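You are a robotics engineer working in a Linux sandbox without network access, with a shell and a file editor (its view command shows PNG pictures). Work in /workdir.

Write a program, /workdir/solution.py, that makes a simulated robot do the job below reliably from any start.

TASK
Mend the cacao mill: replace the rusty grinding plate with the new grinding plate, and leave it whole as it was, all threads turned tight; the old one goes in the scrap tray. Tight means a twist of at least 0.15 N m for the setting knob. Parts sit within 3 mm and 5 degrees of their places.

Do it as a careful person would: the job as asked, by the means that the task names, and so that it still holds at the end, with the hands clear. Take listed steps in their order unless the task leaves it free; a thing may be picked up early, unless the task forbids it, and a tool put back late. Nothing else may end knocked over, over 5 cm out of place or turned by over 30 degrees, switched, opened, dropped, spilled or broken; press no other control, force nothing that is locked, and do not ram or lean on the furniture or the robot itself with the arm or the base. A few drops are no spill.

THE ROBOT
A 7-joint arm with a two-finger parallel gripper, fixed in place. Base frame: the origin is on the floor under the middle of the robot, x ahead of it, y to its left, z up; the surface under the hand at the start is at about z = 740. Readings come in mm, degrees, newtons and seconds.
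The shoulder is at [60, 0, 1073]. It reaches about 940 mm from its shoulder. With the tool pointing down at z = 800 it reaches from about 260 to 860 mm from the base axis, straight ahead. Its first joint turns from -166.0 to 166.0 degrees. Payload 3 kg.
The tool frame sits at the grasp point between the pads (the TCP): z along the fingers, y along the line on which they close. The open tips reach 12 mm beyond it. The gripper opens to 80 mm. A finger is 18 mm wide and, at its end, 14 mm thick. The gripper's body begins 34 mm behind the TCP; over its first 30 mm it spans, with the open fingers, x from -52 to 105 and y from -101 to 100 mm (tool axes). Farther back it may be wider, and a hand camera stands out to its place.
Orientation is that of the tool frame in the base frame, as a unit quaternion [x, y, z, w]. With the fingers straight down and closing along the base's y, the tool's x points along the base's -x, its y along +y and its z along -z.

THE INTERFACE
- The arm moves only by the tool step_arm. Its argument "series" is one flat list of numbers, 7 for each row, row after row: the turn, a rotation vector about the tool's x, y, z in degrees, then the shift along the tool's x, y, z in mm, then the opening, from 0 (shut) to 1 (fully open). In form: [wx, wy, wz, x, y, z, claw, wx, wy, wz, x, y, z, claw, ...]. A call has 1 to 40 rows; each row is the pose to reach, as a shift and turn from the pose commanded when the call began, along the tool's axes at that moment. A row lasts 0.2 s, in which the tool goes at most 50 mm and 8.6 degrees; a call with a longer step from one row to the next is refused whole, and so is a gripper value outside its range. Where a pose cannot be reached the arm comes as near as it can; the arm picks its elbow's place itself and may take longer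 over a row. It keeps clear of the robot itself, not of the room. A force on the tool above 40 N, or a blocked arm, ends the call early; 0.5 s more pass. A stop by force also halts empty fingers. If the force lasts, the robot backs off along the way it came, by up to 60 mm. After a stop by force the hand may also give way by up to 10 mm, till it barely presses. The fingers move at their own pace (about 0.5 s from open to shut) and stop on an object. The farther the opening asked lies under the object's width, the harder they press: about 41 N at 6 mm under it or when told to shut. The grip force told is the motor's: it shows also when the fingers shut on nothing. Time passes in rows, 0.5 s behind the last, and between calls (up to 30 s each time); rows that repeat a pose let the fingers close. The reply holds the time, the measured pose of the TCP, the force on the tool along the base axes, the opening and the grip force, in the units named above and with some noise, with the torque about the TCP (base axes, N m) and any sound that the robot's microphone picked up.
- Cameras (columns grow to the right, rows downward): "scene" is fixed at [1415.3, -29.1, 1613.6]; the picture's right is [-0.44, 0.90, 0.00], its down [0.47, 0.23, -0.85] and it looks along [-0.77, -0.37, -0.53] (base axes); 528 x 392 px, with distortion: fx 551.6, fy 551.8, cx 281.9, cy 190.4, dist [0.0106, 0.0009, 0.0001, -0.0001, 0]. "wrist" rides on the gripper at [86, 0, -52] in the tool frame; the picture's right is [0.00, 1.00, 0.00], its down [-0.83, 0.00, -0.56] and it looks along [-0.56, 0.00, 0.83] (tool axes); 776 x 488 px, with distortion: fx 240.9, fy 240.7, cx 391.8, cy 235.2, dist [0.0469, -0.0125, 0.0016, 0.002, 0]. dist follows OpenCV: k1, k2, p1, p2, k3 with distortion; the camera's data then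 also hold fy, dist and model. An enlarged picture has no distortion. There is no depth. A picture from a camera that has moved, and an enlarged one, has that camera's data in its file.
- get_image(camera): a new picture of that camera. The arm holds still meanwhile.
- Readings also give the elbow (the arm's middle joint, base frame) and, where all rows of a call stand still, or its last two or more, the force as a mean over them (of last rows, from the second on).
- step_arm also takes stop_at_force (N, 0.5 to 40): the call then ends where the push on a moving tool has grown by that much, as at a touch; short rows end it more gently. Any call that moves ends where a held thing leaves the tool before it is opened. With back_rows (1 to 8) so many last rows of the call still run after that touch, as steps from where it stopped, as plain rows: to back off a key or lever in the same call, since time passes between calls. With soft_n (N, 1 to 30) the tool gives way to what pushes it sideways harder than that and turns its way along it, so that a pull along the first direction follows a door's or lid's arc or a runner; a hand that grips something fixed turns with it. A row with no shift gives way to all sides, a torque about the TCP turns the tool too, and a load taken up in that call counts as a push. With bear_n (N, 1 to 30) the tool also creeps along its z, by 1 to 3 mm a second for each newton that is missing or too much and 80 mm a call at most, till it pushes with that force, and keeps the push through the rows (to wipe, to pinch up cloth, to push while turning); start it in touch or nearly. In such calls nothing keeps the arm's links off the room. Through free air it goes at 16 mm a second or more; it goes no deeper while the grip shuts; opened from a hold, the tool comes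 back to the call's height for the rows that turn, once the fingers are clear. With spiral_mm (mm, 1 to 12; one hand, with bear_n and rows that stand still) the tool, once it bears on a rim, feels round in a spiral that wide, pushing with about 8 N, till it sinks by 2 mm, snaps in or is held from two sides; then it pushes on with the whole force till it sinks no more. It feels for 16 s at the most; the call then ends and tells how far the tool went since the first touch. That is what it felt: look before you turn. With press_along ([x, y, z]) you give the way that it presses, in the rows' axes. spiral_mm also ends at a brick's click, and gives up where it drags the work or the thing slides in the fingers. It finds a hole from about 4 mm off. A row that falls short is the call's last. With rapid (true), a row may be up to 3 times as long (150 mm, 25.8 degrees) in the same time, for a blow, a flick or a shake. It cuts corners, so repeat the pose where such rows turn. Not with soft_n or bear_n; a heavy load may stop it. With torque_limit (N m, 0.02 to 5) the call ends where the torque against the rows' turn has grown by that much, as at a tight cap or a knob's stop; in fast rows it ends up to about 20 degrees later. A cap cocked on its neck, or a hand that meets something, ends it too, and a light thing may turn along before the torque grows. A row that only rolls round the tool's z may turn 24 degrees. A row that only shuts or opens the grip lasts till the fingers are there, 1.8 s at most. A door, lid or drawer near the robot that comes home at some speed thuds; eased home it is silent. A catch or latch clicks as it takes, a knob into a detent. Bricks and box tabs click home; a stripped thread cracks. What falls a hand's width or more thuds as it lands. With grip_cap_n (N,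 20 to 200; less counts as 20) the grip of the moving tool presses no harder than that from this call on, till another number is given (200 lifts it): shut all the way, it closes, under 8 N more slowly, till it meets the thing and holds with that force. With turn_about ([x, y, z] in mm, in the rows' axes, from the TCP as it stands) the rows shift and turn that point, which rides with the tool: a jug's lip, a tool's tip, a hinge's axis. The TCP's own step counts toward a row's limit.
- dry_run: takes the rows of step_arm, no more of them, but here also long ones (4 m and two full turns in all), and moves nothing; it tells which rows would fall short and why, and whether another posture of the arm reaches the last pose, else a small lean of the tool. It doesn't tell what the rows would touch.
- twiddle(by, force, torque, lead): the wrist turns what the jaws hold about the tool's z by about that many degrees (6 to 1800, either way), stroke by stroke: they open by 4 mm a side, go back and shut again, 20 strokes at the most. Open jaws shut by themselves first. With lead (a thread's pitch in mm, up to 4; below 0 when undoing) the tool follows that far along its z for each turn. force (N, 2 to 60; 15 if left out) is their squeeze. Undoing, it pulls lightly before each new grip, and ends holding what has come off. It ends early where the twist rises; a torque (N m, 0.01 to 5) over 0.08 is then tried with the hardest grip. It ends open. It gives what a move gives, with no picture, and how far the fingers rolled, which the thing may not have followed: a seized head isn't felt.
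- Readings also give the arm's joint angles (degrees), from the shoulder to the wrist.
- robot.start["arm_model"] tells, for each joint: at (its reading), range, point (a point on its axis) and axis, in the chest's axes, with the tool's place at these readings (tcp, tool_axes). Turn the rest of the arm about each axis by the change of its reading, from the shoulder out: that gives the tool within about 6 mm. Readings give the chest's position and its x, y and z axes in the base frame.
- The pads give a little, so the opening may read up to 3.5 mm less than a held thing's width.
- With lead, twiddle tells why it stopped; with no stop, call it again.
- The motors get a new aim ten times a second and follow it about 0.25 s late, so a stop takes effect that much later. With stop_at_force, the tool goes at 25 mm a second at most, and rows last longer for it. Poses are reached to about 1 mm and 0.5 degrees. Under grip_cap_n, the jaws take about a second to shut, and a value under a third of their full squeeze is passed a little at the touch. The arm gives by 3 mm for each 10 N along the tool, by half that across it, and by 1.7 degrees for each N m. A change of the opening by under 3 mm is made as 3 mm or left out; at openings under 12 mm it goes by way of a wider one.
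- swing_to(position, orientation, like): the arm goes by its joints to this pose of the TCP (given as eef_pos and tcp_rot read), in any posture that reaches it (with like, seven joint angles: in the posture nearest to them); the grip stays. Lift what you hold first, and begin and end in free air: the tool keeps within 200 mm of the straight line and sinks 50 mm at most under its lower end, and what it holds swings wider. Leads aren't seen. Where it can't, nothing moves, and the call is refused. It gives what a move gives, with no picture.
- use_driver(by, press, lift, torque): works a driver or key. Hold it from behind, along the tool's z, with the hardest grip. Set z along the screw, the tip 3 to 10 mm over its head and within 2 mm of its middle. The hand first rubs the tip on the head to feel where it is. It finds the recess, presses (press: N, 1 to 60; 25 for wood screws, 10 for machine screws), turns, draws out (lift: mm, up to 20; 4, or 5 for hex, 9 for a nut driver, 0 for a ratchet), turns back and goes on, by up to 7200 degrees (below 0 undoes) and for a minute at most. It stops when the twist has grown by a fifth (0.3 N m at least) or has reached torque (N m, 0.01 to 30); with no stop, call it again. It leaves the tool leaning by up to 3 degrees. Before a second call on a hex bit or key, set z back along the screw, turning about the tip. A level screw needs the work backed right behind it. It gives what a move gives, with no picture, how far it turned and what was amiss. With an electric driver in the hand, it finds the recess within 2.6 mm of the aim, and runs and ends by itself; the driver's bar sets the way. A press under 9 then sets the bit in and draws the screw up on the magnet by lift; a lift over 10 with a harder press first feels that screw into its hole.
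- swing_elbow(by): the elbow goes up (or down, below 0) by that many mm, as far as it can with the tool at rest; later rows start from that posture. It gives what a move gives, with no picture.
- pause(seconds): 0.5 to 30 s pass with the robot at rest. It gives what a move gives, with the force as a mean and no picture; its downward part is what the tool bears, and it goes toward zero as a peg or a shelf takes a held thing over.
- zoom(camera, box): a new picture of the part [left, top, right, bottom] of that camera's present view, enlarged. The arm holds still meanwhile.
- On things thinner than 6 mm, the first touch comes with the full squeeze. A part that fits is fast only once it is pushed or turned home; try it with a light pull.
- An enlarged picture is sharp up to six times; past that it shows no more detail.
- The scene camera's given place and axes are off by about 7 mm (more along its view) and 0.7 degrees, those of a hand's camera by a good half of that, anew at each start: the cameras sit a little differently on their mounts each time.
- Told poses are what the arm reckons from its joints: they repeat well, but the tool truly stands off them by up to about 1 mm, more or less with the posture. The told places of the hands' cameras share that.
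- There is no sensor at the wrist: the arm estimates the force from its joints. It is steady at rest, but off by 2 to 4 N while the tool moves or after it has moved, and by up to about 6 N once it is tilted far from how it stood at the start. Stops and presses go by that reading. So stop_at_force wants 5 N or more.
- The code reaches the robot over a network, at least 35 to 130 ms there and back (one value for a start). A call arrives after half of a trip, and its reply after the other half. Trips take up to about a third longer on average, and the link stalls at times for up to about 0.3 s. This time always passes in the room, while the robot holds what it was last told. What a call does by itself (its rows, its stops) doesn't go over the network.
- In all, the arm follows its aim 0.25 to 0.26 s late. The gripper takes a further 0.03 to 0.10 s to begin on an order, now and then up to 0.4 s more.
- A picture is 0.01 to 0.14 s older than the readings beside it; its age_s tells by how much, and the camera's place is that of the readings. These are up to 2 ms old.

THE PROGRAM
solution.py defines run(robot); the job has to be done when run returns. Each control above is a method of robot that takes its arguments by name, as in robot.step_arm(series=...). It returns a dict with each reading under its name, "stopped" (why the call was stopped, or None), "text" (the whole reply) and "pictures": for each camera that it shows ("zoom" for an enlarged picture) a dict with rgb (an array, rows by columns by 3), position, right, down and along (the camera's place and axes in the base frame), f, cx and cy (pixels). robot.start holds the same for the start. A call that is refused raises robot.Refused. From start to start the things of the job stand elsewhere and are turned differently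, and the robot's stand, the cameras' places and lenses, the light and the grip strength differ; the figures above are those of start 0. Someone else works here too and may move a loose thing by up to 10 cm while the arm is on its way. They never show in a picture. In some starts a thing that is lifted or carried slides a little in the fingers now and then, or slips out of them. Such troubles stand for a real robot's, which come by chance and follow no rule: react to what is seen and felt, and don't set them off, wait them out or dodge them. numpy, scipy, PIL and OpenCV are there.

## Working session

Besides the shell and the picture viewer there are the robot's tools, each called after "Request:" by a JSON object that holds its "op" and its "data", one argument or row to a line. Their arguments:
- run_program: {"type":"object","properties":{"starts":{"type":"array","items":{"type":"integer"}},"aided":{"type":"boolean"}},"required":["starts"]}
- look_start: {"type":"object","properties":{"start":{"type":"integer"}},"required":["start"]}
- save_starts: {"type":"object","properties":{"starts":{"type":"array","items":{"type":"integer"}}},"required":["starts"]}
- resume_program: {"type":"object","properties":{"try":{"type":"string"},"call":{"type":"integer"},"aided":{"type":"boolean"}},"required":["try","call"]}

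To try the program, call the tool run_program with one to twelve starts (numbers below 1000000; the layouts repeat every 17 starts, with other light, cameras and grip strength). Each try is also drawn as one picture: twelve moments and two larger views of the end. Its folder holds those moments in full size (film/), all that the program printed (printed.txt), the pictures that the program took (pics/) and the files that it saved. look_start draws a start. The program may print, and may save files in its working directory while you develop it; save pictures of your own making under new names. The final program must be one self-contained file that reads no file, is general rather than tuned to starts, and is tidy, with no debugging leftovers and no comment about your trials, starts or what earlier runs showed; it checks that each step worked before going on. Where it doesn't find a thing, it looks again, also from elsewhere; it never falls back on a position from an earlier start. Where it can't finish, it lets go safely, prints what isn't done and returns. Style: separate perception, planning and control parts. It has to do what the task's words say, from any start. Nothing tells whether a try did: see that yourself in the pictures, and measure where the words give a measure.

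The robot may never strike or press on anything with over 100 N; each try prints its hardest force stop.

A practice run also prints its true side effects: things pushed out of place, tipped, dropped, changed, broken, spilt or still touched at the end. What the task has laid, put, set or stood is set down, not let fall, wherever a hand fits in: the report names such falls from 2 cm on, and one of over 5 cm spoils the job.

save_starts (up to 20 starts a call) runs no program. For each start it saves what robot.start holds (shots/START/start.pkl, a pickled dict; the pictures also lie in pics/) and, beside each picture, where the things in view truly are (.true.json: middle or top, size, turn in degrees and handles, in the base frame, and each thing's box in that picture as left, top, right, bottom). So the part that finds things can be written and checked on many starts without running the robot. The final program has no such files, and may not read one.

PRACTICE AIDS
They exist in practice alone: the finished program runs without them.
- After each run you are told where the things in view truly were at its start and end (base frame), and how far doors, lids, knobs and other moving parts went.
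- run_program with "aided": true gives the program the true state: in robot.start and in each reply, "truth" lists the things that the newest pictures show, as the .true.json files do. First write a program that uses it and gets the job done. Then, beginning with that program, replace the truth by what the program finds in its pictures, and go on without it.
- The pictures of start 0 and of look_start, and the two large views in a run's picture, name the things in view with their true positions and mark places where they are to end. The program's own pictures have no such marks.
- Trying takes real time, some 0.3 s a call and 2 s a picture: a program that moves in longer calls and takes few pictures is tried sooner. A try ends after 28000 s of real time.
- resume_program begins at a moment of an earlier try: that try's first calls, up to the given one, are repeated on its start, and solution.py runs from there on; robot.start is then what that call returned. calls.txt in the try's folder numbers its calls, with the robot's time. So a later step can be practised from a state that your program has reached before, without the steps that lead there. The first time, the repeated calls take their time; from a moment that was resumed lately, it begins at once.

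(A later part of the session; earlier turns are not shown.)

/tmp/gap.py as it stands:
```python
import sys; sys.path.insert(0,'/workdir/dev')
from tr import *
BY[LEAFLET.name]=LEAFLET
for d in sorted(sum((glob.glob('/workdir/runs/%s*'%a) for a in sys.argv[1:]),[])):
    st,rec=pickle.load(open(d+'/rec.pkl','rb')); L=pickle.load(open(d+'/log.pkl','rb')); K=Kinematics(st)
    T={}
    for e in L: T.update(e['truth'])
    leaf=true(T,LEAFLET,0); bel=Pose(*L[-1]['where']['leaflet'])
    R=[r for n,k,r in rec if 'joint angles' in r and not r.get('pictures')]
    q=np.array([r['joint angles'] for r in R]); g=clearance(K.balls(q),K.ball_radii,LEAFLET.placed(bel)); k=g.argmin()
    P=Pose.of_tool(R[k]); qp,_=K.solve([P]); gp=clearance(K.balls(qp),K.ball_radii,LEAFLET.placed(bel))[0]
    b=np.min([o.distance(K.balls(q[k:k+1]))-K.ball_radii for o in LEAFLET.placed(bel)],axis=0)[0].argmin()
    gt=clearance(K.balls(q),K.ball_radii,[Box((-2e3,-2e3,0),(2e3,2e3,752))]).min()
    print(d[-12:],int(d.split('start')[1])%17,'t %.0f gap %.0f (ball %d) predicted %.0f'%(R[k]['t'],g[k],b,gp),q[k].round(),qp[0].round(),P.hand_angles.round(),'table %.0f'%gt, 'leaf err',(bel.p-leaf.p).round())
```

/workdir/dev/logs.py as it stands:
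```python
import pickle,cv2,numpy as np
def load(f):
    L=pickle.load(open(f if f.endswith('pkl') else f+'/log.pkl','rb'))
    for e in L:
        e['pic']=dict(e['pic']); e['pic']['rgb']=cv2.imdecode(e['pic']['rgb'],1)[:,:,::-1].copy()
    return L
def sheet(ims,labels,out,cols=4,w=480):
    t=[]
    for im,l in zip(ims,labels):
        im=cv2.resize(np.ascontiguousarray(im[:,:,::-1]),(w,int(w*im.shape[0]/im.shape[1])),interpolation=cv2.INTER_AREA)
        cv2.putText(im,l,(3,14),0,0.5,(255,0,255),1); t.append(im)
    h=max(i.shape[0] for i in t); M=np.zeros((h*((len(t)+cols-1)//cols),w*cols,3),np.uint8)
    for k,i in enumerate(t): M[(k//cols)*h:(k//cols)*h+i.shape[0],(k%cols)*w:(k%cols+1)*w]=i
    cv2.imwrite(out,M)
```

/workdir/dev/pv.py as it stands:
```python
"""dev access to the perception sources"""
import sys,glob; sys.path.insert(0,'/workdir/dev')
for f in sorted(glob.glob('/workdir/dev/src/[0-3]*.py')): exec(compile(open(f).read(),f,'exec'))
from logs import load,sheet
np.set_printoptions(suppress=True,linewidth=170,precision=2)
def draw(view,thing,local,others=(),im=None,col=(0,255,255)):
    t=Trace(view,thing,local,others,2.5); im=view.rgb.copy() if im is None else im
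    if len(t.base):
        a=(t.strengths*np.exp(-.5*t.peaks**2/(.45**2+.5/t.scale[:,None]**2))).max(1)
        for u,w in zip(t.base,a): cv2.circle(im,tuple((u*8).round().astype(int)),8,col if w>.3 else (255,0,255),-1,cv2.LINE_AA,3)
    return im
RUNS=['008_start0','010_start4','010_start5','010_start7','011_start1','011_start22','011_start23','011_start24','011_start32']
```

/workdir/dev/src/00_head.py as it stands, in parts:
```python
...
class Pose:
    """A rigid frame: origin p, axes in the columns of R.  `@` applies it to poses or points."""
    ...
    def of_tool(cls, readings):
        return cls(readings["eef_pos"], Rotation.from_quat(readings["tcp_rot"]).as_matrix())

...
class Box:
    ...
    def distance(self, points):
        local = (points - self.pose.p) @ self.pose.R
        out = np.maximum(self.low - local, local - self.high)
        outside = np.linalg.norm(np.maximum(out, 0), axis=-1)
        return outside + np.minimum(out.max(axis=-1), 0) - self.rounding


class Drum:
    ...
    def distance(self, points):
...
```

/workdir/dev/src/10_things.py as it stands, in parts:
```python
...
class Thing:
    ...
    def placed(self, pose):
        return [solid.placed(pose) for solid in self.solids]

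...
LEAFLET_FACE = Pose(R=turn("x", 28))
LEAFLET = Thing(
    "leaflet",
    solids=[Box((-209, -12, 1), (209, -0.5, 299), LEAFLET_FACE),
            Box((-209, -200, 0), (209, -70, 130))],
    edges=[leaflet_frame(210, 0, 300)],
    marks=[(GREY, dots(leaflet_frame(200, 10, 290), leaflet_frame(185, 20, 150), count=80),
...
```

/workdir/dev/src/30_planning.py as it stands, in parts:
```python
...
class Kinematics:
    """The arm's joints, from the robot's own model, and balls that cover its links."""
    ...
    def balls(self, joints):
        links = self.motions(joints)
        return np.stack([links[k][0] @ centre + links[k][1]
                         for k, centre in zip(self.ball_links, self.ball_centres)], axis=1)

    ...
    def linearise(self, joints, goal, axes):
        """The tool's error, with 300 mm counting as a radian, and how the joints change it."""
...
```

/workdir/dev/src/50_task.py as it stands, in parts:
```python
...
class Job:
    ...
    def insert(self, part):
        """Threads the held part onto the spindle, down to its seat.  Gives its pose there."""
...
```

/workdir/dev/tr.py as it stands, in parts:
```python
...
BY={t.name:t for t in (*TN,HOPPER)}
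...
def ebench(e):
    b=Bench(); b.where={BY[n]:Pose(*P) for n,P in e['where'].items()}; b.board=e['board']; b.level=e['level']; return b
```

```bash
cd /workdir; cat dev/src/20_perception.py | sed -n 330,560p; cat dev/tr.py; cat dev/mock.py | head -80
```

```text
def spot_crank_turn(view, mill):
    """Roughly how the crank on the mill is turned against the stand."""
    hubs = grid(mill.p + CRANK.seat * UP, 10, 5)
    crank, _ = best(spot(view, CRANK.marks, hubs, range(0, 360, 5)))
    return crank.yaw - mill.yaw if crank else 0.0


def spot_leaflet(view, mill, before=None):
    """The pose of the leaflet that stands facing the mill; or None."""
    def faces_mill(centres, yaw):
        across, ahead, _ = ((mill.p - centres) @ turn("z", yaw)).T
        return (ahead > 100) & (np.abs(across) < 300)

    def fitted(guess):
        pose, support = refit(view, LEAFLET, guess, (30, 30, 1, 2, 0, 10), reach=45)
        return pose, support * view.share_seen(pose @ dots(*LEAFLET.edges, count=100))

    centres = grid(mill.p - BOARD_THICKNESS * UP, 480, 15)
    spotted = spot(view, LEAFLET.marks, centres, range(0, 360, 10), allowed=faces_mill)
    guesses = [guess for guess, _ in spotted]
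    if before:
        guesses.append(Pose.level(before.p, before.yaw))
    pose, support = best(map(fitted, guesses))
    return pose if support > 0.35 else None


def colour_cast(view, mill):
    """The camera's tint, from the wood round the mill."""
    return view.hue(mill @ dots(square(95, 0), count=60)) + view.cast - WOOD


def board_edges(views, mill):
    """The edges of the rectangle of bare wood that the mill stands on.

    The views vote, since the crank's wooden handle covers another spot in each of them.
    """
    ticks = np.arange(-600, 601, 4)
    points = mill @ np.dstack([*np.meshgrid(ticks, ticks), np.zeros((len(ticks),) * 2)])
    votes, voters = np.sum([view.shows_wood(points, 0.07) for view in views], axis=0)
    wood = cv2.morphologyEx(np.uint8(votes > voters / 3), cv2.MORPH_OPEN, np.ones((5, 5), np.uint8))
    _, patches = cv2.connectedComponents(wood)
    beside = patches[(patches > 0) & (np.linalg.norm(points - mill.p, axis=-1) < 150)]
    if len(beside) == 0:
        raise Trouble("the work board is not in sight")
    patch = np.float32(points[patches == np.bincount(beside).argmax()][:, :2])
    return ConvexHull(cv2.boxPoints(cv2.minAreaRect(patch))).equations


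def fit_mount(views, mill, others):
    """The hand camera's true mount, the stand's pose and their support, from views all round."""
    rows, shifts = [], []
    for view in views:
        pose, support = refit(view, STAND, mill, (14, 14, 14, 0, 0, 3), others, reach=20)
        rows.append(support ** 2 * np.c_[-view.camera.R, np.eye(3)[:, :2]])
        shifts.append(support ** 2 * (pose.p - mill.p))
    rough = np.linalg.lstsq(np.vstack(rows), np.concatenate(shifts), rcond=None)[0]
    mill = mill.shifted([*rough[3:], 0])

    def stand(x):
        return mill.nudged([*x[6:9], 0, 0, x[9]])

    def sighting(view):
        return view, STAND, others, lambda x: view.camera.nudged(x[:6]).inverse() @ stand(x)

    fit = Fit([sighting(view) for view in views], spread=[5, 5, 5, 0.6, 0.6, 0.6, 10, 10, 1, 3],
              first=[*rough[:3]] + [0] * 7)
    return Pose().nudged(fit.unknowns[:6]), stand(fit.unknowns), fit.support


def hand_solids(tool, opening):
    """The fingers and the gripper's body, as far as they block the hand camera's sight."""
    solids = [Box((-30, -101, -100), (22, 101, -33), tool)]
    for side in (-1, 1):
        finger = tool @ Pose((0, side * opening / 2, 0), np.diag([1, side, 1]))
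        solids += [Box((-10, -1, -12), (11, 16, 13), finger),
                   Box((-12, 5, -22), (12, 28, 0), finger),
                   Box((-12, 14, -40), (14, 45, -15), finger)]
    return solids


class Eyes:
    """Takes pictures and finds things in them."""

    FAIRLY_SURE, SURE, VERY_SURE = 0.35, 0.45, 0.55     # supports

    def __init__(self, robot, arm, bench):
        self.robot, self.arm, self.bench = robot, arm, bench
        self.lens = View(robot.start["pictures"]["wrist"])
        self.told = arm.pose.inverse() @ self.lens.camera   # the hand's camera in the tool frame
        self.mount, self.cast = Pose(), (0, 0)

    def view(self, picture, with_load=True):
        arm = self.arm
        near = hand_solids(arm.pose, arm.opening)
        if arm.held and with_load:
            near += arm.held.placed(arm.pose @ arm.hold)
        return View(picture, self.mount, near, self.cast)

    def scene(self):
        return View(self.robot.get_image(camera="scene")["pictures"]["scene"])

    def wide(self):
        return self.view(self.robot.get_image(camera="wrist")["pictures"]["wrist"])

    def close(self, thing, pose, slack, any_turn=False):
        """An enlarged picture of the thing at the pose, with `slack` mm to spare round it."""
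        low, high = thing.bounds + [[-slack], [slack]]
        if any_turn:
            low, high = np.r_[-high[0], -high[0], low[2]], np.r_[high[0], high[0], high[2]]
        corners = Box(low, high, pose).corners()
        camera, size = self.arm.pose @ self.told @ self.mount, self.lens.size
        pixels = np.clip(self.lens.pixels(camera.inverse() @ corners), 0, size)
        half = size / 2 * np.clip((np.ptp(pixels, axis=0) / size).max() * 0.9, 1 / 6, 0.98)
        middle = np.clip((pixels.min(axis=0) + pixels.max(axis=0)) / 2, half, size - half)
        box = [int(side) for side in (*(middle - half), *(middle + half))]
        picture = self.robot.zoom(camera="wrist", box=box)["pictures"]["zoom"]
        return self.view(picture, with_load=thing is not self.arm.held)

    def measure(self, thing, guesses, slack, any_turn=False, least=SURE):
        """The thing's pose, if it is within about `slack` mm of one of the guesses; else None."""
        view = self.close(thing, guesses[0], slack, any_turn)
        others = self.bench.obstacles(ignore=(RUNNER if thing is HOPPER else thing,))
        findings = []
        for guess in guesses:
            rock = 5 if guess.tilt > UPRIGHT else 0
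            rise = 4 if rock or len(guesses) > 1 else 1
            spread = (slack, slack, 0 if thing is STAND else rise,
                      rock, 4 if thing is CRANK else rock, 7 if thing.symmetry else 0)
            findings.append(refit(view, thing, guess, spread, others, reach=1.6 * slack))
        pose, support = best(findings)
        if any_turn and thing in (*PLATES, RUNNER, CRANK):
            threaded = guesses if len(guesses) > 1 and self.bench.on_spindle(guesses[0]) else []
            pose, support = best_turn(view, thing, [pose, *threaded], others)
        if thing in (TRAY, STAND):
            least = self.FAIRLY_SURE
        return pose if support > least and looks_right(view, thing, pose) else None

    def measure_fallen(self, part, guess, any_way=False):
        """The pose of a fallen part that lies about as guessed, or any way round there; or None."""
        bench, view = self.bench, self.close(part, guess, 30 if any_way else 10, any_way)
        others = bench.obstacles(ignore=(part,))
        if any_way:
            pose, support = best(rummage(view, shape, bench.tumbles(shape, guess.p), others)
                                 for shape in ((RUNNER, TOPPLED) if part is RUNNER else (part,)))
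        else:
            shape = TOPPLED if bench.is_toppled(part) else part
            pose, support = refit_loosely(view, shape, guess, others)
        least = self.VERY_SURE if any_way else self.SURE
        if support < least or not looks_right(view, part, pose):
            return None

        # The knob's outline tells its distance poorly, but it has to lie on something.
        sight = unit(pose.p - view.camera.p)
        slide = (bench.floor(pose @ part.middle) - part.bottom(pose)) / min(sight[2], -0.1)
        return pose.shifted(slide * sight) if part is KNOB and abs(slide) < 9 else pose

    def note(self, thing, pose):
        """Notes the thing's pose, if one was found.  Tells whether it was."""
        if pose:
            self.bench.note(thing, pose)
        return pose is not None

    def confirm(self, thing, slack=6, any_turn=False):
        """Measures a thing where it is believed to be.  Tells whether it is there."""
        guess = self.bench.where[thing]
        if thing in self.bench.fallen:
            return self.note(thing, self.measure_fallen(thing, guess))
        return self.note(thing, self.measure(thing, [guess], slack, any_turn))

    def search(self, thing, near, radius):
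        """Looks for a thing on the spindle and round `near`.  Tells whether it is found."""
        bench, view = self.bench, self.wide()
        shows_turn, fallen = thing in (STAND, TRAY, CRANK), thing in bench.fallen
        step = max(5, radius / 70, thing.bounds[1, 1] / 8)
        centres = grid(np.r_[near[:2], bench.level], radius, step)
        centres = centres[bench.margins(centres).min(axis=1) > -120]
        others = bench.obstacles(ignore=bench.mill if thing is STAND else (thing,))

        def likely(marks, yaws=(0,)):
            return [guess for guess, _ in spot(view, marks, centres, yaws, count=12)
                    if not view.hides(guess.p[None] + 15 * UP, others)[0]]

        guesses = likely(thing.marks, range(0, int(thing.symmetry), 10) if shows_turn else (0,))[:4]
        before = bench.where.get(thing, Pose())
        if thing.seat and apart(before.p, bench.where[STAND].p) < 60:
            guesses.insert(0, Pose.level(bench.where[STAND].p, before.yaw))
        elif thing in (STAND, TRAY) and thing in bench.where:
            guesses.insert(0, before)
        for guess in guesses:
            turned = wrap(guess.yaw - before.yaw, thing.symmetry) if shows_turn else 0
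            rests = bench.rests(thing, Pose.level(guess.p, before.yaw + turned))
            least = self.VERY_SURE if fallen and not bench.on_spindle(guess) else self.SURE
            pose = self.measure(thing, rests, 12, any_turn=True, least=least)
            if pose and view.holds(view.project(pose @ thing.middle), 20):
                return self.note(thing, pose)
        return fallen and any(self.note(thing, self.measure_fallen(thing, guess, any_way=True))
                              for patch in thing.blobs for guess in likely(blob(*patch))[:2])

    def hopper(self, about):
        """The hopper's pose, straight or cocked on the runner's collar; or None."""
        return self.measure(HOPPER, [about] + [about @ cocked for cocked in COCKED], 4)

    def held_part(self):
        """How the held part sits in the fingers now, or None if that can't be made out."""
        part, hold = self.arm.held, self.arm.hold
        view = self.close(part, self.arm.pose @ hold, 8)
        back, others = (self.told @ self.mount).inverse(), self.bench.obstacles()

        def slid(x):
            return Pose().nudged((*x[:3], 0, x[3], 0)) @ hold.spun(x[4])

        def fitted(pitch):
            spread = (6, 1.5, 6, pitch, 3 if part in PLATES else 0)
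            return Fit([(view, part, others, lambda x: back @ slid(x))], spread, reach=12)

        straight, pitched = fitted(0), fitted(14)
        fit = pitched if pitched.support > straight.support + 0.04 else straight
        centred = fit.unknowns * (1, 0, 1, 1, 1)    # the fingers keep it in their middle
        return slid(centred) if fit.support > self.SURE else None

    def is_bare(self, part, pose):
        """Whether the board is free where the part is to stand."""
        bench, view = self.bench, self.wide()
        points = np.vstack([grid(pose @ (x, y, 0), radius + 15, 5)
                            for x, y, radius in part.footprint])
        wood, shown = view.shows_wood(points[None], 0.15)
        shown &= ~view.hides(points, bench.obstacles()) & (bench.margins(points).min(axis=-1) > 6)
        return (shown & ~wood).sum() <= 0.1 * shown.sum()


"""truth helpers for perception tests"""
from pv import *
import pickle,json,glob
from logs import sheet
TN={KNOB:'setting knob',CRANK:'mill crank',RUNNER:'mill runner',OLD_PLATE:'rusty grinding plate',NEW_PLATE:'grinding plate',TRAY:'scrap tray',STAND:'cacao mill stand',LEAFLET:'leaflet'}
TC={HOPPER:(0,0,36),KNOB:(0,0,12),CRANK:(39.5,0,23),RUNNER:(0,0,37.5),OLD_PLATE:(0,0,8),NEW_PLATE:(0,0,8),TRAY:(0,0,10),STAND:(0,0,78)}
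def true(T,th,myaw):
    if th is LEAFLET: t=T['leaflet']; return Pose.level(t['centre'][:2]+[740],t['yaw']+180)@Pose((0,96,0))
    if th is TRAY: t=T['scrap']; return Pose.level(t['top'][:2]+[752],t['yaw'])
    t=T[TN[th]]; R=turn('z',t['yaw'])
    if th is CRANK: R=R@turn('y',t['tilt'])
    if th is NEW_PLATE and t['tilt']>3: R=Rotation.from_rotvec(-t['tilt']*heading(myaw),degrees=True).as_matrix()@R
    return Pose(np.array(t['centre'])-R@TC[th],R)
def shot(i):
    s=pickle.load(open(f'/workdir/shots/{i}/start.pkl','rb')); T={}
    for f in glob.glob(f'/workdir/shots/{i}/pics/*.true.json'):
        for t in json.load(open(f))['things']: T[t['name']]=t
    return s,T
def fingers(e):
    T=Pose(e['p'],e['R']); o=e['opening']/2; out=[]
    for s in (1,-1):
        F=T@Pose(R=np.diag([1,s,1]))
        out+=[Box((-10,o-1,-12),(11,o+16,13),F),Box((-12,o+5,-22),(12,o+28,0),F),Box((-12,o+14,-40),(14,o+45,-15),F)]
    return out+[Box((-30,-101,-100),(22,101,-33),T)]
CAL=pickle.load(open('/workdir/dev/cal2.pkl','rb'))[0]
BY={t.name:t for t in (*TN,HOPPER)}
def rlog(r): return load(glob.glob(f'/workdir/runs/{r}*')[0] if not r.startswith('/') else r)
def eview(e,load=True):
    T=Pose(e['p'],e['R']); near=hand_solids(T,e['opening'])
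    if e['held'] and load: near+=BY[e['held'][0]].placed(T@Pose(*e['held'][1:]))
    return View(e['pic'],Pose(*e['mount']),near,e['cast'])
def ebench(e):
    b=Bench(); b.where={BY[n]:Pose(*P) for n,P in e['where'].items()}; b.board=e['board']; b.level=e['level']; return b
"""Kinematic stand-in for the robot, with truth, for planning tests."""
import sys,json,glob,pickle,time,numpy as np
from scipy.spatial.transform import Rotation
sys.path.insert(0,'/workdir')
import solution as S
class Mock:
    class Refused(Exception): pass
    def __init__(s,i):
        s.start=pickle.load(open(f'/workdir/shots/{i}/start.pkl','rb')); T={}
        for f in glob.glob(f'/workdir/shots/{i}/pics/*.true.json'):
            for t in json.load(open(f))['things']: T[t['name']]=t
        m=T['mill runner']
        if 'leaflet' not in T: T['leaflet']=dict(name='leaflet',centre=list(S.Pose.level(m['centre'],m['yaw'])@[40,325,22]),yaw=m['yaw'],tilt=0)
        s.T=T; s.start['truth']=list(T.values()); s.kin=S.Kinematics(s.start); s.pose=s.kin.tool; s.t=0; s.o=80; s.held=None
    def rep(s,stopped=None):
        q,ok=s.kin.solve([s.pose])
        if s.held:
            t=s.T[s.held]; P=s.pose@s.hold; t['centre']=list(P.p); t['yaw']=P.yaw; t['tilt']=0 if P.tilt<8 else P.tilt
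        return {'t':s.t,'eef_pos':s.pose.p,'tcp_rot':Rotation.from_matrix(s.pose.R).as_quat(),'joint angles':q[0],'ft_force':[0,0,0],'opening':round(s.o),'stopped':stopped,'text':'','truth':[dict(t) for t in s.T.values()],'finger_force':0,'wrist_torque':0}
    def step_arm(s,series,**k):
        r=np.array(series).reshape(-1,7); assert len(r)<=40 and (r[:,6]<=1).all()
        Ps=[S.Pose()]+[S.Pose(x[3:6],Rotation.from_rotvec(x[:3],degrees=True).as_matrix()) for x in r]
        for a,b in zip(Ps,Ps[1:]): assert np.linalg.norm(a.p-b.p)<50 and a.angle_to(b)<8.6
        s.pose=s.pose@Ps[-1]; s.t+=.2*len(r)+.5; s.o=r[-1,6]*80
        if 'stop_at_force' in k and s.held: s.pose=s.pose.raised(4.5)
        if s.o==0 and not s.held:
            n=[n for n in ('setting knob','mill crank','mill runner','rusty grinding plate','grinding plate') if np.linalg.norm(s.top(n)-s.pose.p)<9][0]
            th=[k for k,v in S.TN.items() if v==n][0]; t=s.T[n]; s.held=n; s.w=th.width; R=S.turn('z',t['yaw'])
            if t['tilt']>8: R=Rotation.from_rotvec(-t['tilt']*S.heading(s.T['mill runner']['yaw'] if not hasattr(s,'my') else s.my),degrees=True).as_matrix()@R
            s.hold=s.pose.inverse()@S.Pose(t['centre'],R)
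        if not hasattr(s,'my'): s.my=s.T['mill runner']['yaw']
        if s.o>0: s.held=None
        if s.held: s.o=s.w
        return s.rep()
    def top(s,n):
        th=[k for k,v in S.TN.items() if v==n][0]; t=s.T[n]
        return np.array(t['centre'])+S.turn('z',t['yaw'])@(np.array([0,0,th.grip_height])-S.TC[th])
    def twiddle(s,**k): return s.rep('done')
    def get_image(s,**k): return dict(s.rep(),pictures={'wrist':{'rgb':np.zeros((4,4,3),np.uint8)},'zoom':{'rgb':np.zeros((4,4,3),np.uint8)}})
    zoom=get_image
if __name__=='__main__':
    import os; os.chdir('/tmp')
    for i in map(int,sys.argv[1:]):
        print('=== start',i); t=time.time(); S.run(Mock(i)); print('took',round(time.time()-t))
```

```bash
cd /workdir; cat > /tmp/g426.py <<'E'
import sys; sys.path.insert(0,'/workdir/dev')
from tr import *
BY[LEAFLET.name]=LEAFLET
np.set_printoptions(suppress=True,precision=0,linewidth=200)
d=glob.glob('/workdir/runs/061*426')[0]
st,rec=pickle.load(open(d+'/rec.pkl','rb')); L=pickle.load(open(d+'/log.pkl','rb')); K=Kinematics(st)
e=L[46]; b=ebench(e)
for n,k,r in rec:
    if 'joint angles' in r and 413<r['t']<430 and not r.get('pictures'):
        q=np.array([r['joint angles']]); B=K.balls(q)
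        print(r['t'],n,np.round(r['eef_pos']),q[0],r['elbow'],'leant' in r['text'], {th.name:(int(np.min([o.distance(B)-K.ball_radii for o in th.placed(P)]))) for th,P in b.where.items()})
q=np.array([[7.9,74,22,64,-64,7,-142]]); B=K.balls(q)[0]
for c,r,l in zip(B,K.ball_radii,K.ball_links): print(l,c,r, int(min(o.distance(c[None])[0] for o in LEAFLET.placed(b.where[LEAFLET]))-r))
P=b.where[LEAFLET]; print(P.p,P.yaw,[P@(LEAFLET_FACE@c) for c in ((-210,0,300),(210,0,300))])
print({th.name:P.p for th,P in b.where.items()})
print(e['truth'].get('leaflet'))
print(st['arm_model'])
E
python /tmp/g426.py; python /tmp/gap.py 054 061 | cut -c1-220
```

```text
413.6 step_arm [784.  96. 937.] [ 19.  50.  -2.  66. -39.  81. -61.] [340.9, 91.0, 1213.0] False {"mill's stand": 115, 'leaflet': 155, 'scrap tray': 245, 'new plate': 247, 'setting knob': 244, 'crank': 297, 'runner': 423}
419.7 step_arm [806. 374. 815.] [   6.   67.   24.   70.  -64.    8. -141.] [375.0, 67.0, 1125.1] False {"mill's stand": 88, 'leaflet': 52, 'scrap tray': 106, 'new plate': 100, 'setting knob': 94, 'crank': 261, 'runner': 394}
421.6 step_arm [809. 374. 781.] [   8.   72.   22.   65.  -64.    7. -142.] [377.0, 74.0, 1094.9] False {"mill's stand": 80, 'leaflet': 25, 'scrap tray': 73, 'new plate': 68, 'setting knob': 60, 'crank': 245, 'runner': 381}
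423.8 step_arm [809. 375. 772.] [   8.   74.   22.   64.  -64.    7. -142.] [376.9, 75.1, 1086.9] True {"mill's stand": 81, 'leaflet': 17, 'scrap tray': 64, 'new plate': 62, 'setting knob': 51, 'crank': 242, 'runner': 378}
424.9 step_arm [809. 374. 772.] [   8.   74.   22.   64.  -64.    7. -142.] [378.1, 74.9, 1087.8] False {"mill's stand": 80, 'leaflet': 18, 'scrap tray': 65, 'new plate': 61, 'setting knob': 51, 'crank': 241, 'runner': 378}
426.4 step_arm [809. 374. 772.] [   8.   74.   22.   64.  -64.    7. -142.] [378.1, 74.9, 1087.8] False {"mill's stand": 80, 'leaflet': 18, 'scrap tray': 65, 'new plate': 61, 'setting knob': 51, 'crank': 241, 'runner': 378}
428.0 step_arm [809. 374. 817.] [   6.   68.   24.   70.  -63.    8. -142.] [376.0, 66.9, 1124.0] False {"mill's stand": 87, 'leaflet': 51, 'scrap tray': 107, 'new plate': 102, 'setting knob': 97, 'crank': 261, 'runner': 394}
3 [ 387.   39. 1072.] 62 17
3 [ 368.  111. 1101.] 62 50
4 [ 551.  148. 1014.] 58 57
4 [ 515.  123. 1055.] 58 45
4 [ 479.   97. 1096.] 58 48
4 [718. 206. 903.] 45 166
4 [671. 233. 878.] 45 113
4 [623. 260. 853.] 45 60
4 [682. 180. 944.] 45 153
4 [635. 207. 919.] 45 100
4 [587. 234. 894.] 45 47
4 [646. 155. 985.] 45 140
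4 [599. 182. 960.] 45 87
4 [552. 209. 935.] 45 34
5 [671. 233. 878.] 55 103
5 [722. 324. 881.] 56 150
5 [693. 308. 918.] 56 142
5 [675. 299. 941.] 56 137
[566. 209. 741.] -88.40000512851613 [array([ 417.,  415., 1005.]), array([ 429.,   -5., 1005.])]
{"mill's stand": array([785.,  95., 752.]), 'leaflet': array([566., 209., 741.]), 'scrap tray': array([825., 375., 751.]), 'new plate': array([642., 182., 748.]), 'setting knob': array([706., 314., 752.]), 'crank': array([ 785., -145.,  751.]), 'runner': array([ 745., -246.,  752.])}
{'name': 'leaflet', 'centre': [469.0, 210.0, 873.0], 'size': [420.0, 193.0, 265.0], 'yaw': 91.0, 'tilt': 0, 'foot_top_z': [740.0, 1005.0]}
{'at': [51.07, -13.8, 1.8, 119.2, 0.43, 74.5, 52.68], 'range': [[-164.0, 164.0], [-99.0, 99.0], [-164.0, 164.0], [6.0, 174.0], [-164.0, 164.0], [-33.0, 179.0], [-209.0, 119.0]], 'point': [[60.0, 0.0, 0.0], [60.0, 0.0, 0.0], [12.6, -58.7, 306.9], [60.9, 5.3, 326.5], [298.0, 317.6, 304.1], [298.0, 317.6, 304.1], [351.5, 387.7, 197.3]], 'axis': [[0.0, 0.0, 1.0], [-0.7779, 0.6284, 0.0], [-0.1499, -0.1856, 0.9711], [-0.7967, 0.6044, -0.0075], [0.5843, 0.7669, -0.2656], [-0.7955, 0.606, -0.0002], [0.0013, 0.0013, -1.0]], 'slides': [False, False, False, False, False, False, False], 'tcp': [351.6, 387.8, 97.3], 'tool_axes': [[-1.0, -0.0003, -0.0013], [-0.0003, 1.0, 0.0013], [0.0013, 0.0013, -1.0]]}
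054_start410 2 t 430 gap 134 (ball 17) predicted 134 [ 39.  58.   5.  69. -42.  80. -45.] [ 47.  58.  -8.  70. -31.  76. -49.] [105. -42.  -0.] table 72 leaf err [ 2. -0.  3.]
054_start411 3 t 431 gap 56 (ball 17) predicted 56 [-2. 49. -7. 83. 30. 85. 26.] [-10.  49.   5.  83.  22.  82.  30.] [-46. -42.  -0.] table 73 leaf err [ 1. -2.  3.]
054_start412 4 t 445 gap 146 (ball 17) predicted 146 [-2. 56. -2. 78. 27. 82. 27.] [-7. 56.  5. 78. 21. 81. 30.] [-42. -42.  -0.] table 72 leaf err [ 5.  4. -0.]
054_start413 5 t 445 gap 112 (ball 15) predicted 113 [ 45.  68. -10.  57.  12.  58.  38.] [39. 67.  0. 57.  1. 57. 42.] [-3. -1. -0.] table 72 leaf err [1. 1. 4.]
054_start414 6 t 407 gap 34 (ball 0) predicted 61 [ 59.  72.   7.  52. -56.  63. -69.] [ 69.  72. -12.  54. -37.  57. -73.] [160. -42.   0.] table 73 leaf err [1. 1. 1.]
054_start415 7 t 453 gap 178 (ball 15) predicted 178 [  18.   76.   31.   50.  -38.   52. -167.] [  34.   71.   -0.   52.   -0.   47. -180.] [-147.  -10.    0.] table 73 leaf err [4. 3. 2.]
054_start416 8 t 435 gap 96 (ball 15) predicted 96 [ 64.  66.   9.  60. -33.  91. -28.] [ 73.  66.  -5.  60. -21.  88. -33.] [109. -42.  -0.] table 71 leaf err [1. 0. 1.]
054_start417 9 t 425 gap 76 (ball 15) predicted 76 [ -9.  49. -10.  85.  38.  81.  32.] [-22.  48.   6.  86.  27.  77.  37.] [-67. -42.  -1.] table 72 leaf err [ 2. -1.  2.]
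054_start418 10 t 413 gap 216 (ball 15) predicted 216 [10. 54. -7. 84. 63. 53. 57.] [-8. 55. 16. 86. 42. 43. 65.] [-96. -41.  -0.] table 72 leaf err [-2.  2.  1.]
054_start419 11 t 467 gap 79 (ball 17) predicted 79 [-46.  56. -14.  68.  40.  81.  43.] [-59.  55.   6.  69.  25.  76.  49.] [-114.  -34.   -0.] table 74 leaf err [ 2. -1.  3.]
054_start420 12 t 422 gap 204 (ball 15) predicted 203 [ 75.  40.  13. 108. -40.  70. -20.] [ 93.  40.  -7. 109. -28.  64. -28.] [135. -41.  -0.] table 74 leaf err [-2.  2.  0.]
054_start421 13 t 438 gap 182 (ball 17) predicted 182 [-36.  57. -17.  77.  12.  90.  -8.] [-48.  55.  -0.  78.  -1.  89.  -1.] [-47. -42.   0.] table 73 leaf err [ 2. -1. -0.]
061_start422 14 t 456 gap 41 (ball 17) predicted 41 [-10.  56.  -3.  77.  30.  82.  29.] [-16.  56.   6.  78.  23.  80.  32.] [-55. -42.  -0.] table 73 leaf err [ 3. -1.  1.]
061_start423 15 t 438 gap 84 (ball 17) predicted 84 [-44.  54. -15.  78.  50.  79.  41.] [-60.  53.   8.  79.  33.  72.  48.] [-119.  -42.   -0.] table 73 leaf err [-2. -2.  1.]
061_start424 16 t 421 gap 105 (ball 17) predicted 105 [-10.  55.  -8.  74.  43.  80.  42.] [-21.  54.   8.  76.  31.  76.  47.] [-76. -42.  -1.] table 73 leaf err [-0.  1.  4.]
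061_start425 0 t 444 gap 126 (ball 15) predicted 126 [-47.  56. -21.  84.  69.  67.  47.] [-73.  54.  14.  86.  41.  52.  56.] [-150.  -42.    0.] table 73 leaf err [-1. -4.  1.]
061_start426 1 t 424 gap 18 (ball 0) predicted 28 [   8.   74.   22.   64.  -64.    7. -142.] [  24.   69.    4.   71.    1.   -2. -187.] [-150.  -42.    0.] table 58 leaf err [ 1. -3.  1.]
061_start427 2 t 27 gap 172 (ball 15) predicted 173 [ 53.  49.  -2.  71. -36.  80. -56.] [ 56.  49.  -7.  71. -32.  78. -57.] [120. -40.   0.] table 73 leaf err [ 1. -0.  3.]
061_start428 3 t 433 gap 64 (ball 17) predicted 63 [-3. 47. -5. 97. 56. 59. 42.] [-18.  47.  13.  99.  42.  51.  48.] [-89. -42.   0.] table 74 leaf err [ 2. -2.  4.]
061_start429 4 t 437 gap 133 (ball 17) predicted 134 [-2. 56. -2. 77. 27. 83. 26.] [-7. 56.  5. 77. 21. 82. 29.] [-42. -42.   0.] table 72 leaf err [-11.  -9.   0.]
061_start430 5 t 552 gap 113 (ball 15) predicted 114 [ 45.  68. -10.  57.  12.  57.  38.] [39. 67.  0. 57.  1. 57. 42.] [-3. -1. -0.] table 73 leaf err [2. 4. 3.]
061_start431 6 t 408 gap 35 (ball 0) predicted 59 [ 60.  71.   6.  52. -54.  64. -68.] [ 69.  71. -12.  53. -36.  59. -73.] [158. -42.   0.] table 72 leaf err [-3.  2.  2.]
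061_start432 7 t 446 gap 177 (ball 15) predicted 178 [  18.   75.   31.   51.  -38.   51. -167.] [  33.   71.   -0.   53.   -0.   47. -180.] [-146.  -10.    0.] table 74 leaf err [ 1. -1.  1.]
061_start433 8 t 402 gap 93 (ball 17) predicted 93 [ 64.  66.   8.  59. -32.  92. -28.] [ 72.  66.  -5.  60. -20.  89. -33.] [108. -42.  -0.] table 72 leaf err [6. 2. 1.]
```

```bash
cd /workdir; cat > /tmp/ns.py <<'E'
import sys; sys.path.insert(0,'/workdir/dev')
from tr import *
np.set_printoptions(suppress=True,precision=3,linewidth=200)
data=[]
for d in sorted(glob.glob('/workdir/runs/054*')+glob.glob('/workdir/runs/061*')):
    st,rec=pickle.load(open(d+'/rec.pkl','rb')); K=Kinematics(st)
    R=[(n,r) for n,k,r in rec if 'joint angles' in r and n=='step_arm']
    q=np.array([r['joint angles'] for n,r in R]); P=[Pose.of_tool(r) for n,r in R]
    _,J=K.linearise(q,np.array([p.p for p in P]),np.array([p.R for p in P]))
    N=np.array([np.linalg.svd(j)[2][-1] for j in J])
    data.append((d,{k:v for k,v in st.items() if k!='pictures'},q,[(p.p,p.R) for p in P],N,[r['t'] for n,r in R]))
pickle.dump(data,open('/tmp/ns.pkl','wb'))
q=np.radians(np.vstack([d[2] for d in data])); N=np.vstack([d[4] for d in data])
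N*=np.sign(N[:,2:3])
# n.(W q + c)=0 with W[2]=1
A=np.c_[N*q,N]; b=-A[:,2]; A=np.delete(A,2,1)
keep=np.r_[True,np.abs(np.diff(q,axis=0)).max(1)>0.1]
x,res,rk,sv=np.linalg.lstsq(A[keep],b[keep],rcond=None); x=np.insert(x,2,1)
print(len(q),keep.sum(),'W',x[:7],'q0',np.degrees(-x[7:]/x[:7]),'rms deg',np.degrees(np.std((np.c_[N*q,N]@x)[keep])),'before',np.degrees(np.std(b[keep])))
print([d[1]['joint angles'] for d in data][:6])
E
python /tmp/ns.py
```

```text
7041 2003 W [ 0.001  1.117  1.    -3.764  0.092  0.209 -0.006] q0 [3856.761  142.826    2.759   74.909   31.176  103.789 -406.63 ] rms deg 1.6012991108300614 before 10.583902293512145
[[5.7, -33.4, 1.8, 142.2, 1.1, 71.1, 6.8], [32.0, -22.0, 2.0, 132.8, 0.8, 69.2, 33.5], [5.7, -24.1, -45.0, 131.9, -18.3, 66.8, -29.4], [76.5, -22.1, 1.8, 129.3, 0.7, 72.8, 78.0], [22.5, -19.3, 2.0, 121.2, 0.7, 78.0, 24.2], [28.8, -23.5, 1.2, 127.6, 0.5, 75.9, 29.7]]
```

```bash
cd /workdir; cat > /tmp/ns2.py <<'E'
import pickle,numpy as np
np.set_printoptions(suppress=True,precision=2,linewidth=200)
data=pickle.load(open('/tmp/ns.pkl','rb'))
q=np.radians(np.vstack([d[2] for d in data])); N=np.vstack([d[4] for d in data]); N*=np.sign(N[:,2:3])
keep=np.r_[True,np.abs(np.diff(q,axis=0)).max(1)>0.1]; q=q[keep]; N=N[keep]
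b=(N*q).sum(1); x=np.linalg.lstsq(N,b,rcond=None)[0]; print('W=I q0',np.degrees(x),'rms',np.degrees(np.std(b-N@x)),np.degrees(np.std(b)))
# only joints 1,3,5,7
for cols in ([0,2,4,6],):
    A=np.c_[(N*q)[:,cols],N[:,cols]]; b=-A[:,1]; A=np.delete(A,1,1); x=np.linalg.lstsq(A,b,rcond=None)[0]; x=np.insert(x,1,1)
    print(x[:4],np.degrees(-x[4:]/x[:4]),np.degrees(np.std(A@np.delete(x,1)-b)))
for d in data[:3]+data[16:17]:
    print(d[0],d[1]['joint angles']); Q=d[2]; last=None
    for qq,t in zip(Q,d[5]):
        if last is None or np.abs(qq-last).max()>25: print('  ',t,qq.round()); last=qq
E
python /tmp/ns2.py | cut -c1-120 | head -150
```

```text
W=I q0 [44.43 56.78 19.72 28.   14.13 78.72 24.96] rms 12.690317481759188 17.758526411653616
[ 0.23  1.   -0.23  0.34] [ 150.29   22.9  -118.17  179.89] 6.9440621897704515
/workdir/runs/054_start410 [5.7, -33.4, 1.8, 142.2, 1.1, 71.1, 6.8]
   7.0 [ 20.  18.  14.  90.  -4.  73. -10.]
   16.4 [ 4. 52.  6. 70. 33. 77. 55.]
   22.5 [ 24.  46.  14.  66. -11.  69.  -7.]
   27.3 [ 46.  51.  11.  69. -45.  84. -52.]
   32.1 [   0.   24.   38.  107.  -18.   54. -150.]
   37.5 [ 12.  18.  23.  96.  -7.  68. -44.]
   39.5 [ 15.  17.  19.  91.  -6.  73. -10.]
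   73.7 [26. 35.  7. 93. -5. 53. 42.]
   112.0 [   3.   40.   36.   91.  -27.   57. -123.]
   114.8 [ 18.  36.  17.  92. -12.  54. -24.]
   116.5 [28. 34.  5. 92. -3. 53. 42.]
   144.5 [   4.   40.   34.   92.  -26.   57. -125.]
   147.3 [ 19.  35.  16.  92. -11.  54. -26.]
   149.1 [29. 34.  4. 93. -2. 53. 41.]
   179.6 [   5.   40.   34.   92.  -25.   57. -126.]
   182.8 [ 20.  35.  14.  92. -10.  54. -19.]
   184.4 [30. 34.  3. 93. -2. 53. 41.]
   215.5 [   5.   39.   34.   91.  -25.   57. -126.]
   218.6 [ 21.  35.  14.  92. -10.  54. -20.]
   220.2 [30. 34.  3. 93. -2. 53. 41.]
   251.3 [   5.   39.   33.   91.  -25.   57. -126.]
   254.1 [ 20.  35.  15.  92. -10.  54. -26.]
   255.7 [30. 34.  2. 93. -2. 53. 41.]
   284.2 [   5.   39.   33.   91.  -24.   58. -127.]
   304.8 [ 27.  33.  13.  94.  -9.  54. -13.]
   309.4 [35. 33. -4. 91.  2. 56. 76.]
   335.5 [ 24.  29.  17. 105. -10.  46. -25.]
   339.3 [  14.   40.   38.  106.  -29.   48. -122.]
   341.3 [  13.   45.   42.  105.  -38.   50. -150.]
   356.6 [  8.  32.  30.  89. -17.  64. -93.]
   378.9 [ 35.  50.  29.  79. -25.  58. -66.]
   391.9 [ 38.  46.   6.  71. -41.  87. -50.]
   451.2 [ 21.  64.  -2.  64. -47.  62. -63.]
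   463.7 [11. 51.  1. 78. 14. 90. 17.]
   467.1 [ 10.  42.   5. 100.  66.  39.  60.]
   490.4 [18. 53.  9. 60. 26. 94. 50.]
   515.8 [51. 43. -0. 77.  0. 60. 81.]
   523.6 [ 41.  42.  20.  78. -15.  62. -21.]
   525.6 [ 38.  44.  26.  77. -20.  64. -53.]
   549.0 [ 10.  32.  28.  89. -16.  64. -95.]
   574.3 [  14.   42.   39.  109.  -39.   43. -149.]
   599.9 [ 23.  31.  22. 106. -16.  47. -54.]
   603.7 [33. 29.  2. 94. -1. 58. 48.]
   606.3 [35. 33. -3. 92.  3. 56. 74.]
   653.9 [ 20.  35.  14.  92. -10.  54. -21.]
   655.9 [   6.   39.   32.   91.  -23.   57. -117.]
   682.3 [31. 34.  2. 92. -1. 53. 51.]
   685.3 [ 15.  36.  21.  92. -15.  55. -56.]
   686.9 [   6.   39.   32.   92.  -24.   57. -117.]
   708.6 [31. 34.  2. 92. -1. 54. 50.]
   711.4 [ 15.  36.  20.  92. -15.  54. -50.]
   713.0 [   6.   39.   32.   92.  -24.   56. -116.]
   738.4 [31. 34.  2. 92. -1. 54. 50.]
   741.4 [ 14.  36.  21.  92. -16.  54. -56.]
   743.0 [   6.   39.   32.   92.  -24.   56. -116.]
   765.4 [31. 34.  2. 92. -1. 53. 51.]
   768.4 [ 14.  36.  21.  92. -16.  54. -56.]
   770.0 [   6.   40.   33.   91.  -24.   57. -116.]
   795.7 [31. 35.  2. 92. -1. 53. 51.]
   798.5 [ 15.  36.  20.  92. -15.  54. -50.]
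   800.1 [   6.   39.   32.   92.  -24.   56. -116.]
   826.0 [31. 34.  2. 92. -1. 53. 51.]
   829.0 [ 14.  37.  22.  92. -16.  54. -56.]
   830.6 [   5.   39.   33.   92.  -24.   56. -117.]
   853.5 [27. 35.  6. 92. -4. 53. 27.]
   857.9 [ 21.  16.  12.  92.  -4.  72. -12.]
/workdir/runs/054_start411 [32.0, -22.0, 2.0, 132.8, 0.8, 69.2, 33.5]
   8.6 [18. 40. -6. 54.  4. 86. 58.]
   16.2 [ -1.  28.  -3. 109.  62.  42.  68.]
   22.0 [ 22.  38. -13.  81.  -6.  54.  61.]
   25.7 [  2.  35.  10.  87.  -0.  44. -21.]
   29.9 [  2.  43.  20.  72. -15.  68. -82.]
   35.1 [12. 34.  3. 69. -1. 77. 24.]
   37.1 [15. 32. -3. 66.  1. 81. 58.]
   107.5 [  -9.   49.   28.   74.  -23.   63. -129.]
   110.3 [  4.  45.   9.  74.  -7.  61. -28.]
   111.9 [12. 45. -3. 74.  3. 61. 38.]
   139.7 [  -8.   48.   26.   74.  -22.   63. -130.]
   142.7 [  6.  45.   6.  74.  -5.  61. -23.]
   144.3 [14. 45. -5. 75.  4. 60. 38.]
   173.5 [  -7.   48.   25.   73.  -21.   63. -130.]
   176.5 [  6.  45.   6.  74.  -4.  61. -23.]
   178.1 [14. 45. -5. 74.  4. 61. 38.]
   209.4 [  -7.   48.   25.   74.  -20.   63. -131.]
   212.6 [  7.  45.   5.  74.  -4.  61. -23.]
   214.1 [14. 45. -6. 74.  5. 61. 38.]
   245.8 [  -6.   47.   24.   74.  -20.   63. -130.]
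   248.6 [  6.  44.   6.  75.  -5.  61. -30.]
   250.2 [15. 45. -6. 74.  5. 61. 38.]
   282.2 [  -6.   47.   24.   73.  -20.   64. -131.]
   285.2 [  7.  45.   5.  74.  -4.  62. -23.]
   286.8 [14. 44. -6. 74.  5. 61. 37.]
   299.6 [ -13.   50.   36.   72.  -29.   66. -197.]
   318.5 [  4.  47.  16.  72. -13.  62. -83.]
   321.7 [  6.  44.   6.  73.  -4.  63. -33.]
   340.1 [ 11.  32.   6. 113.  -8.  40. -22.]
   354.8 [  6.  41.   6.  69.  -4.  70. -33.]
   380.7 [ 14.  36.   8.  95.  -6.  49. -19.]
   394.6 [ 20.  47.  -1.  71. -44.  72. -67.]
   417.6 [ 14.  31.  -7. 117. -39.  61. -34.]
   430.9 [-2. 49. -7. 83. 30. 85. 26.]
   434.9 [-2. 44. -5. 99. 55. 60. 44.]
   467.4 [ 4. 56. -2. 73. 52. 61. 62.]
   477.4 [ 28.  36. -15.  90.  10.  55.  70.]
   531.4 [25. 39. -4. 95.  4. 46. 34.]
   550.6 [ 30.  37. -10.  96.   8.  48.  62.]
   566.0 [ 18.  42. -12.  69.   8.  71.  50.]
   590.7 [ 12.  31.   5. 116.  -5.  34. -25.]
   611.0 [  7.  44.   5.  72.  -4.  64. -34.]
   666.6 [  -4.   47.   22.   73.  -18.   64. -122.]
   693.1 [15. 45. -8. 74.  6. 62. 47.]
   696.1 [  2.  45.  12.  74. -10.  62. -60.]
   697.7 [  -6.   47.   23.   73.  -19.   63. -121.]
   720.0 [15. 45. -7. 74.  6. 62. 48.]
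   723.0 [  1.  46.  13.  74. -11.  62. -60.]
   724.6 [  -6.   48.   24.   73.  -20.   63. -121.]
   750.6 [15. 45. -6. 74.  5. 61. 48.]
   753.5 [  1.  46.  13.  73. -11.  62. -60.]
   755.1 [  -6.   48.   24.   72.  -20.   64. -121.]
   777.7 [15. 45. -6. 74.  5. 61. 47.]
   780.4 [  2.  46.  12.  73. -10.  62. -54.]
   782.0 [  -6.   48.   24.   73.  -20.   63. -120.]
   805.5 [15. 45. -6. 74.  5. 61. 48.]
   808.5 [  1.  46.  13.  73. -11.  62. -60.]
   810.1 [  -6.   48.   24.   73.  -20.   63. -120.]
   836.3 [14. 45. -6. 74.  5. 61. 48.]
   839.3 [  1.  46.  14.  73. -11.  62. -60.]
   840.8 [  -6.   48.   24.   73.  -20.   63. -120.]
   862.5 [15. 45. -6. 74.  5. 61. 48.]
/workdir/runs/054_start412 [5.7, -24.1, -45.0, 131.9, -18.3, 66.8, -29.4]
   10.0 [ 24.  35. -18.  64.  10.  82.  53.]
   17.4 [  7.  30. -13. 107.  67.  46.  66.]
   23.7 [ 29.  41. -24.  79.   3.  55.  55.]
   27.3 [ 10.  36.  -0.  85.   7.  46. -25.]
   31.3 [  8.  43.  11.  70.  -8.  68. -86.]
   36.4 [18. 34. -6. 69.  4. 77. 21.]
   38.4 [ 21.  33. -11.  66.   6.  81.  56.]
   103.7 [  -5.   47.   22.   74.  -18.   63. -131.]
   106.4 [  7.  45.   4.  74.  -3.  61. -30.]
   107.9 [16. 45. -8. 74.  6. 61. 37.]
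   138.1 [  -6.   48.   23.   74.  -19.   63. -131.]
   141.0 [  8.  45.   4.  74.  -3.  61. -24.]
   142.5 [15. 45. -7. 74.  6. 61. 37.]
   174.2 [  -6.   47.   24.   74.  -20.   62. -131.]
   177.1 [  7.  45.   5.  74.  -4.  61. -24.]
   178.6 [15. 45. -6. 74.  5. 61. 38.]
   207.9 [  -6.   48.   24.   73.  -20.   63. -131.]
```

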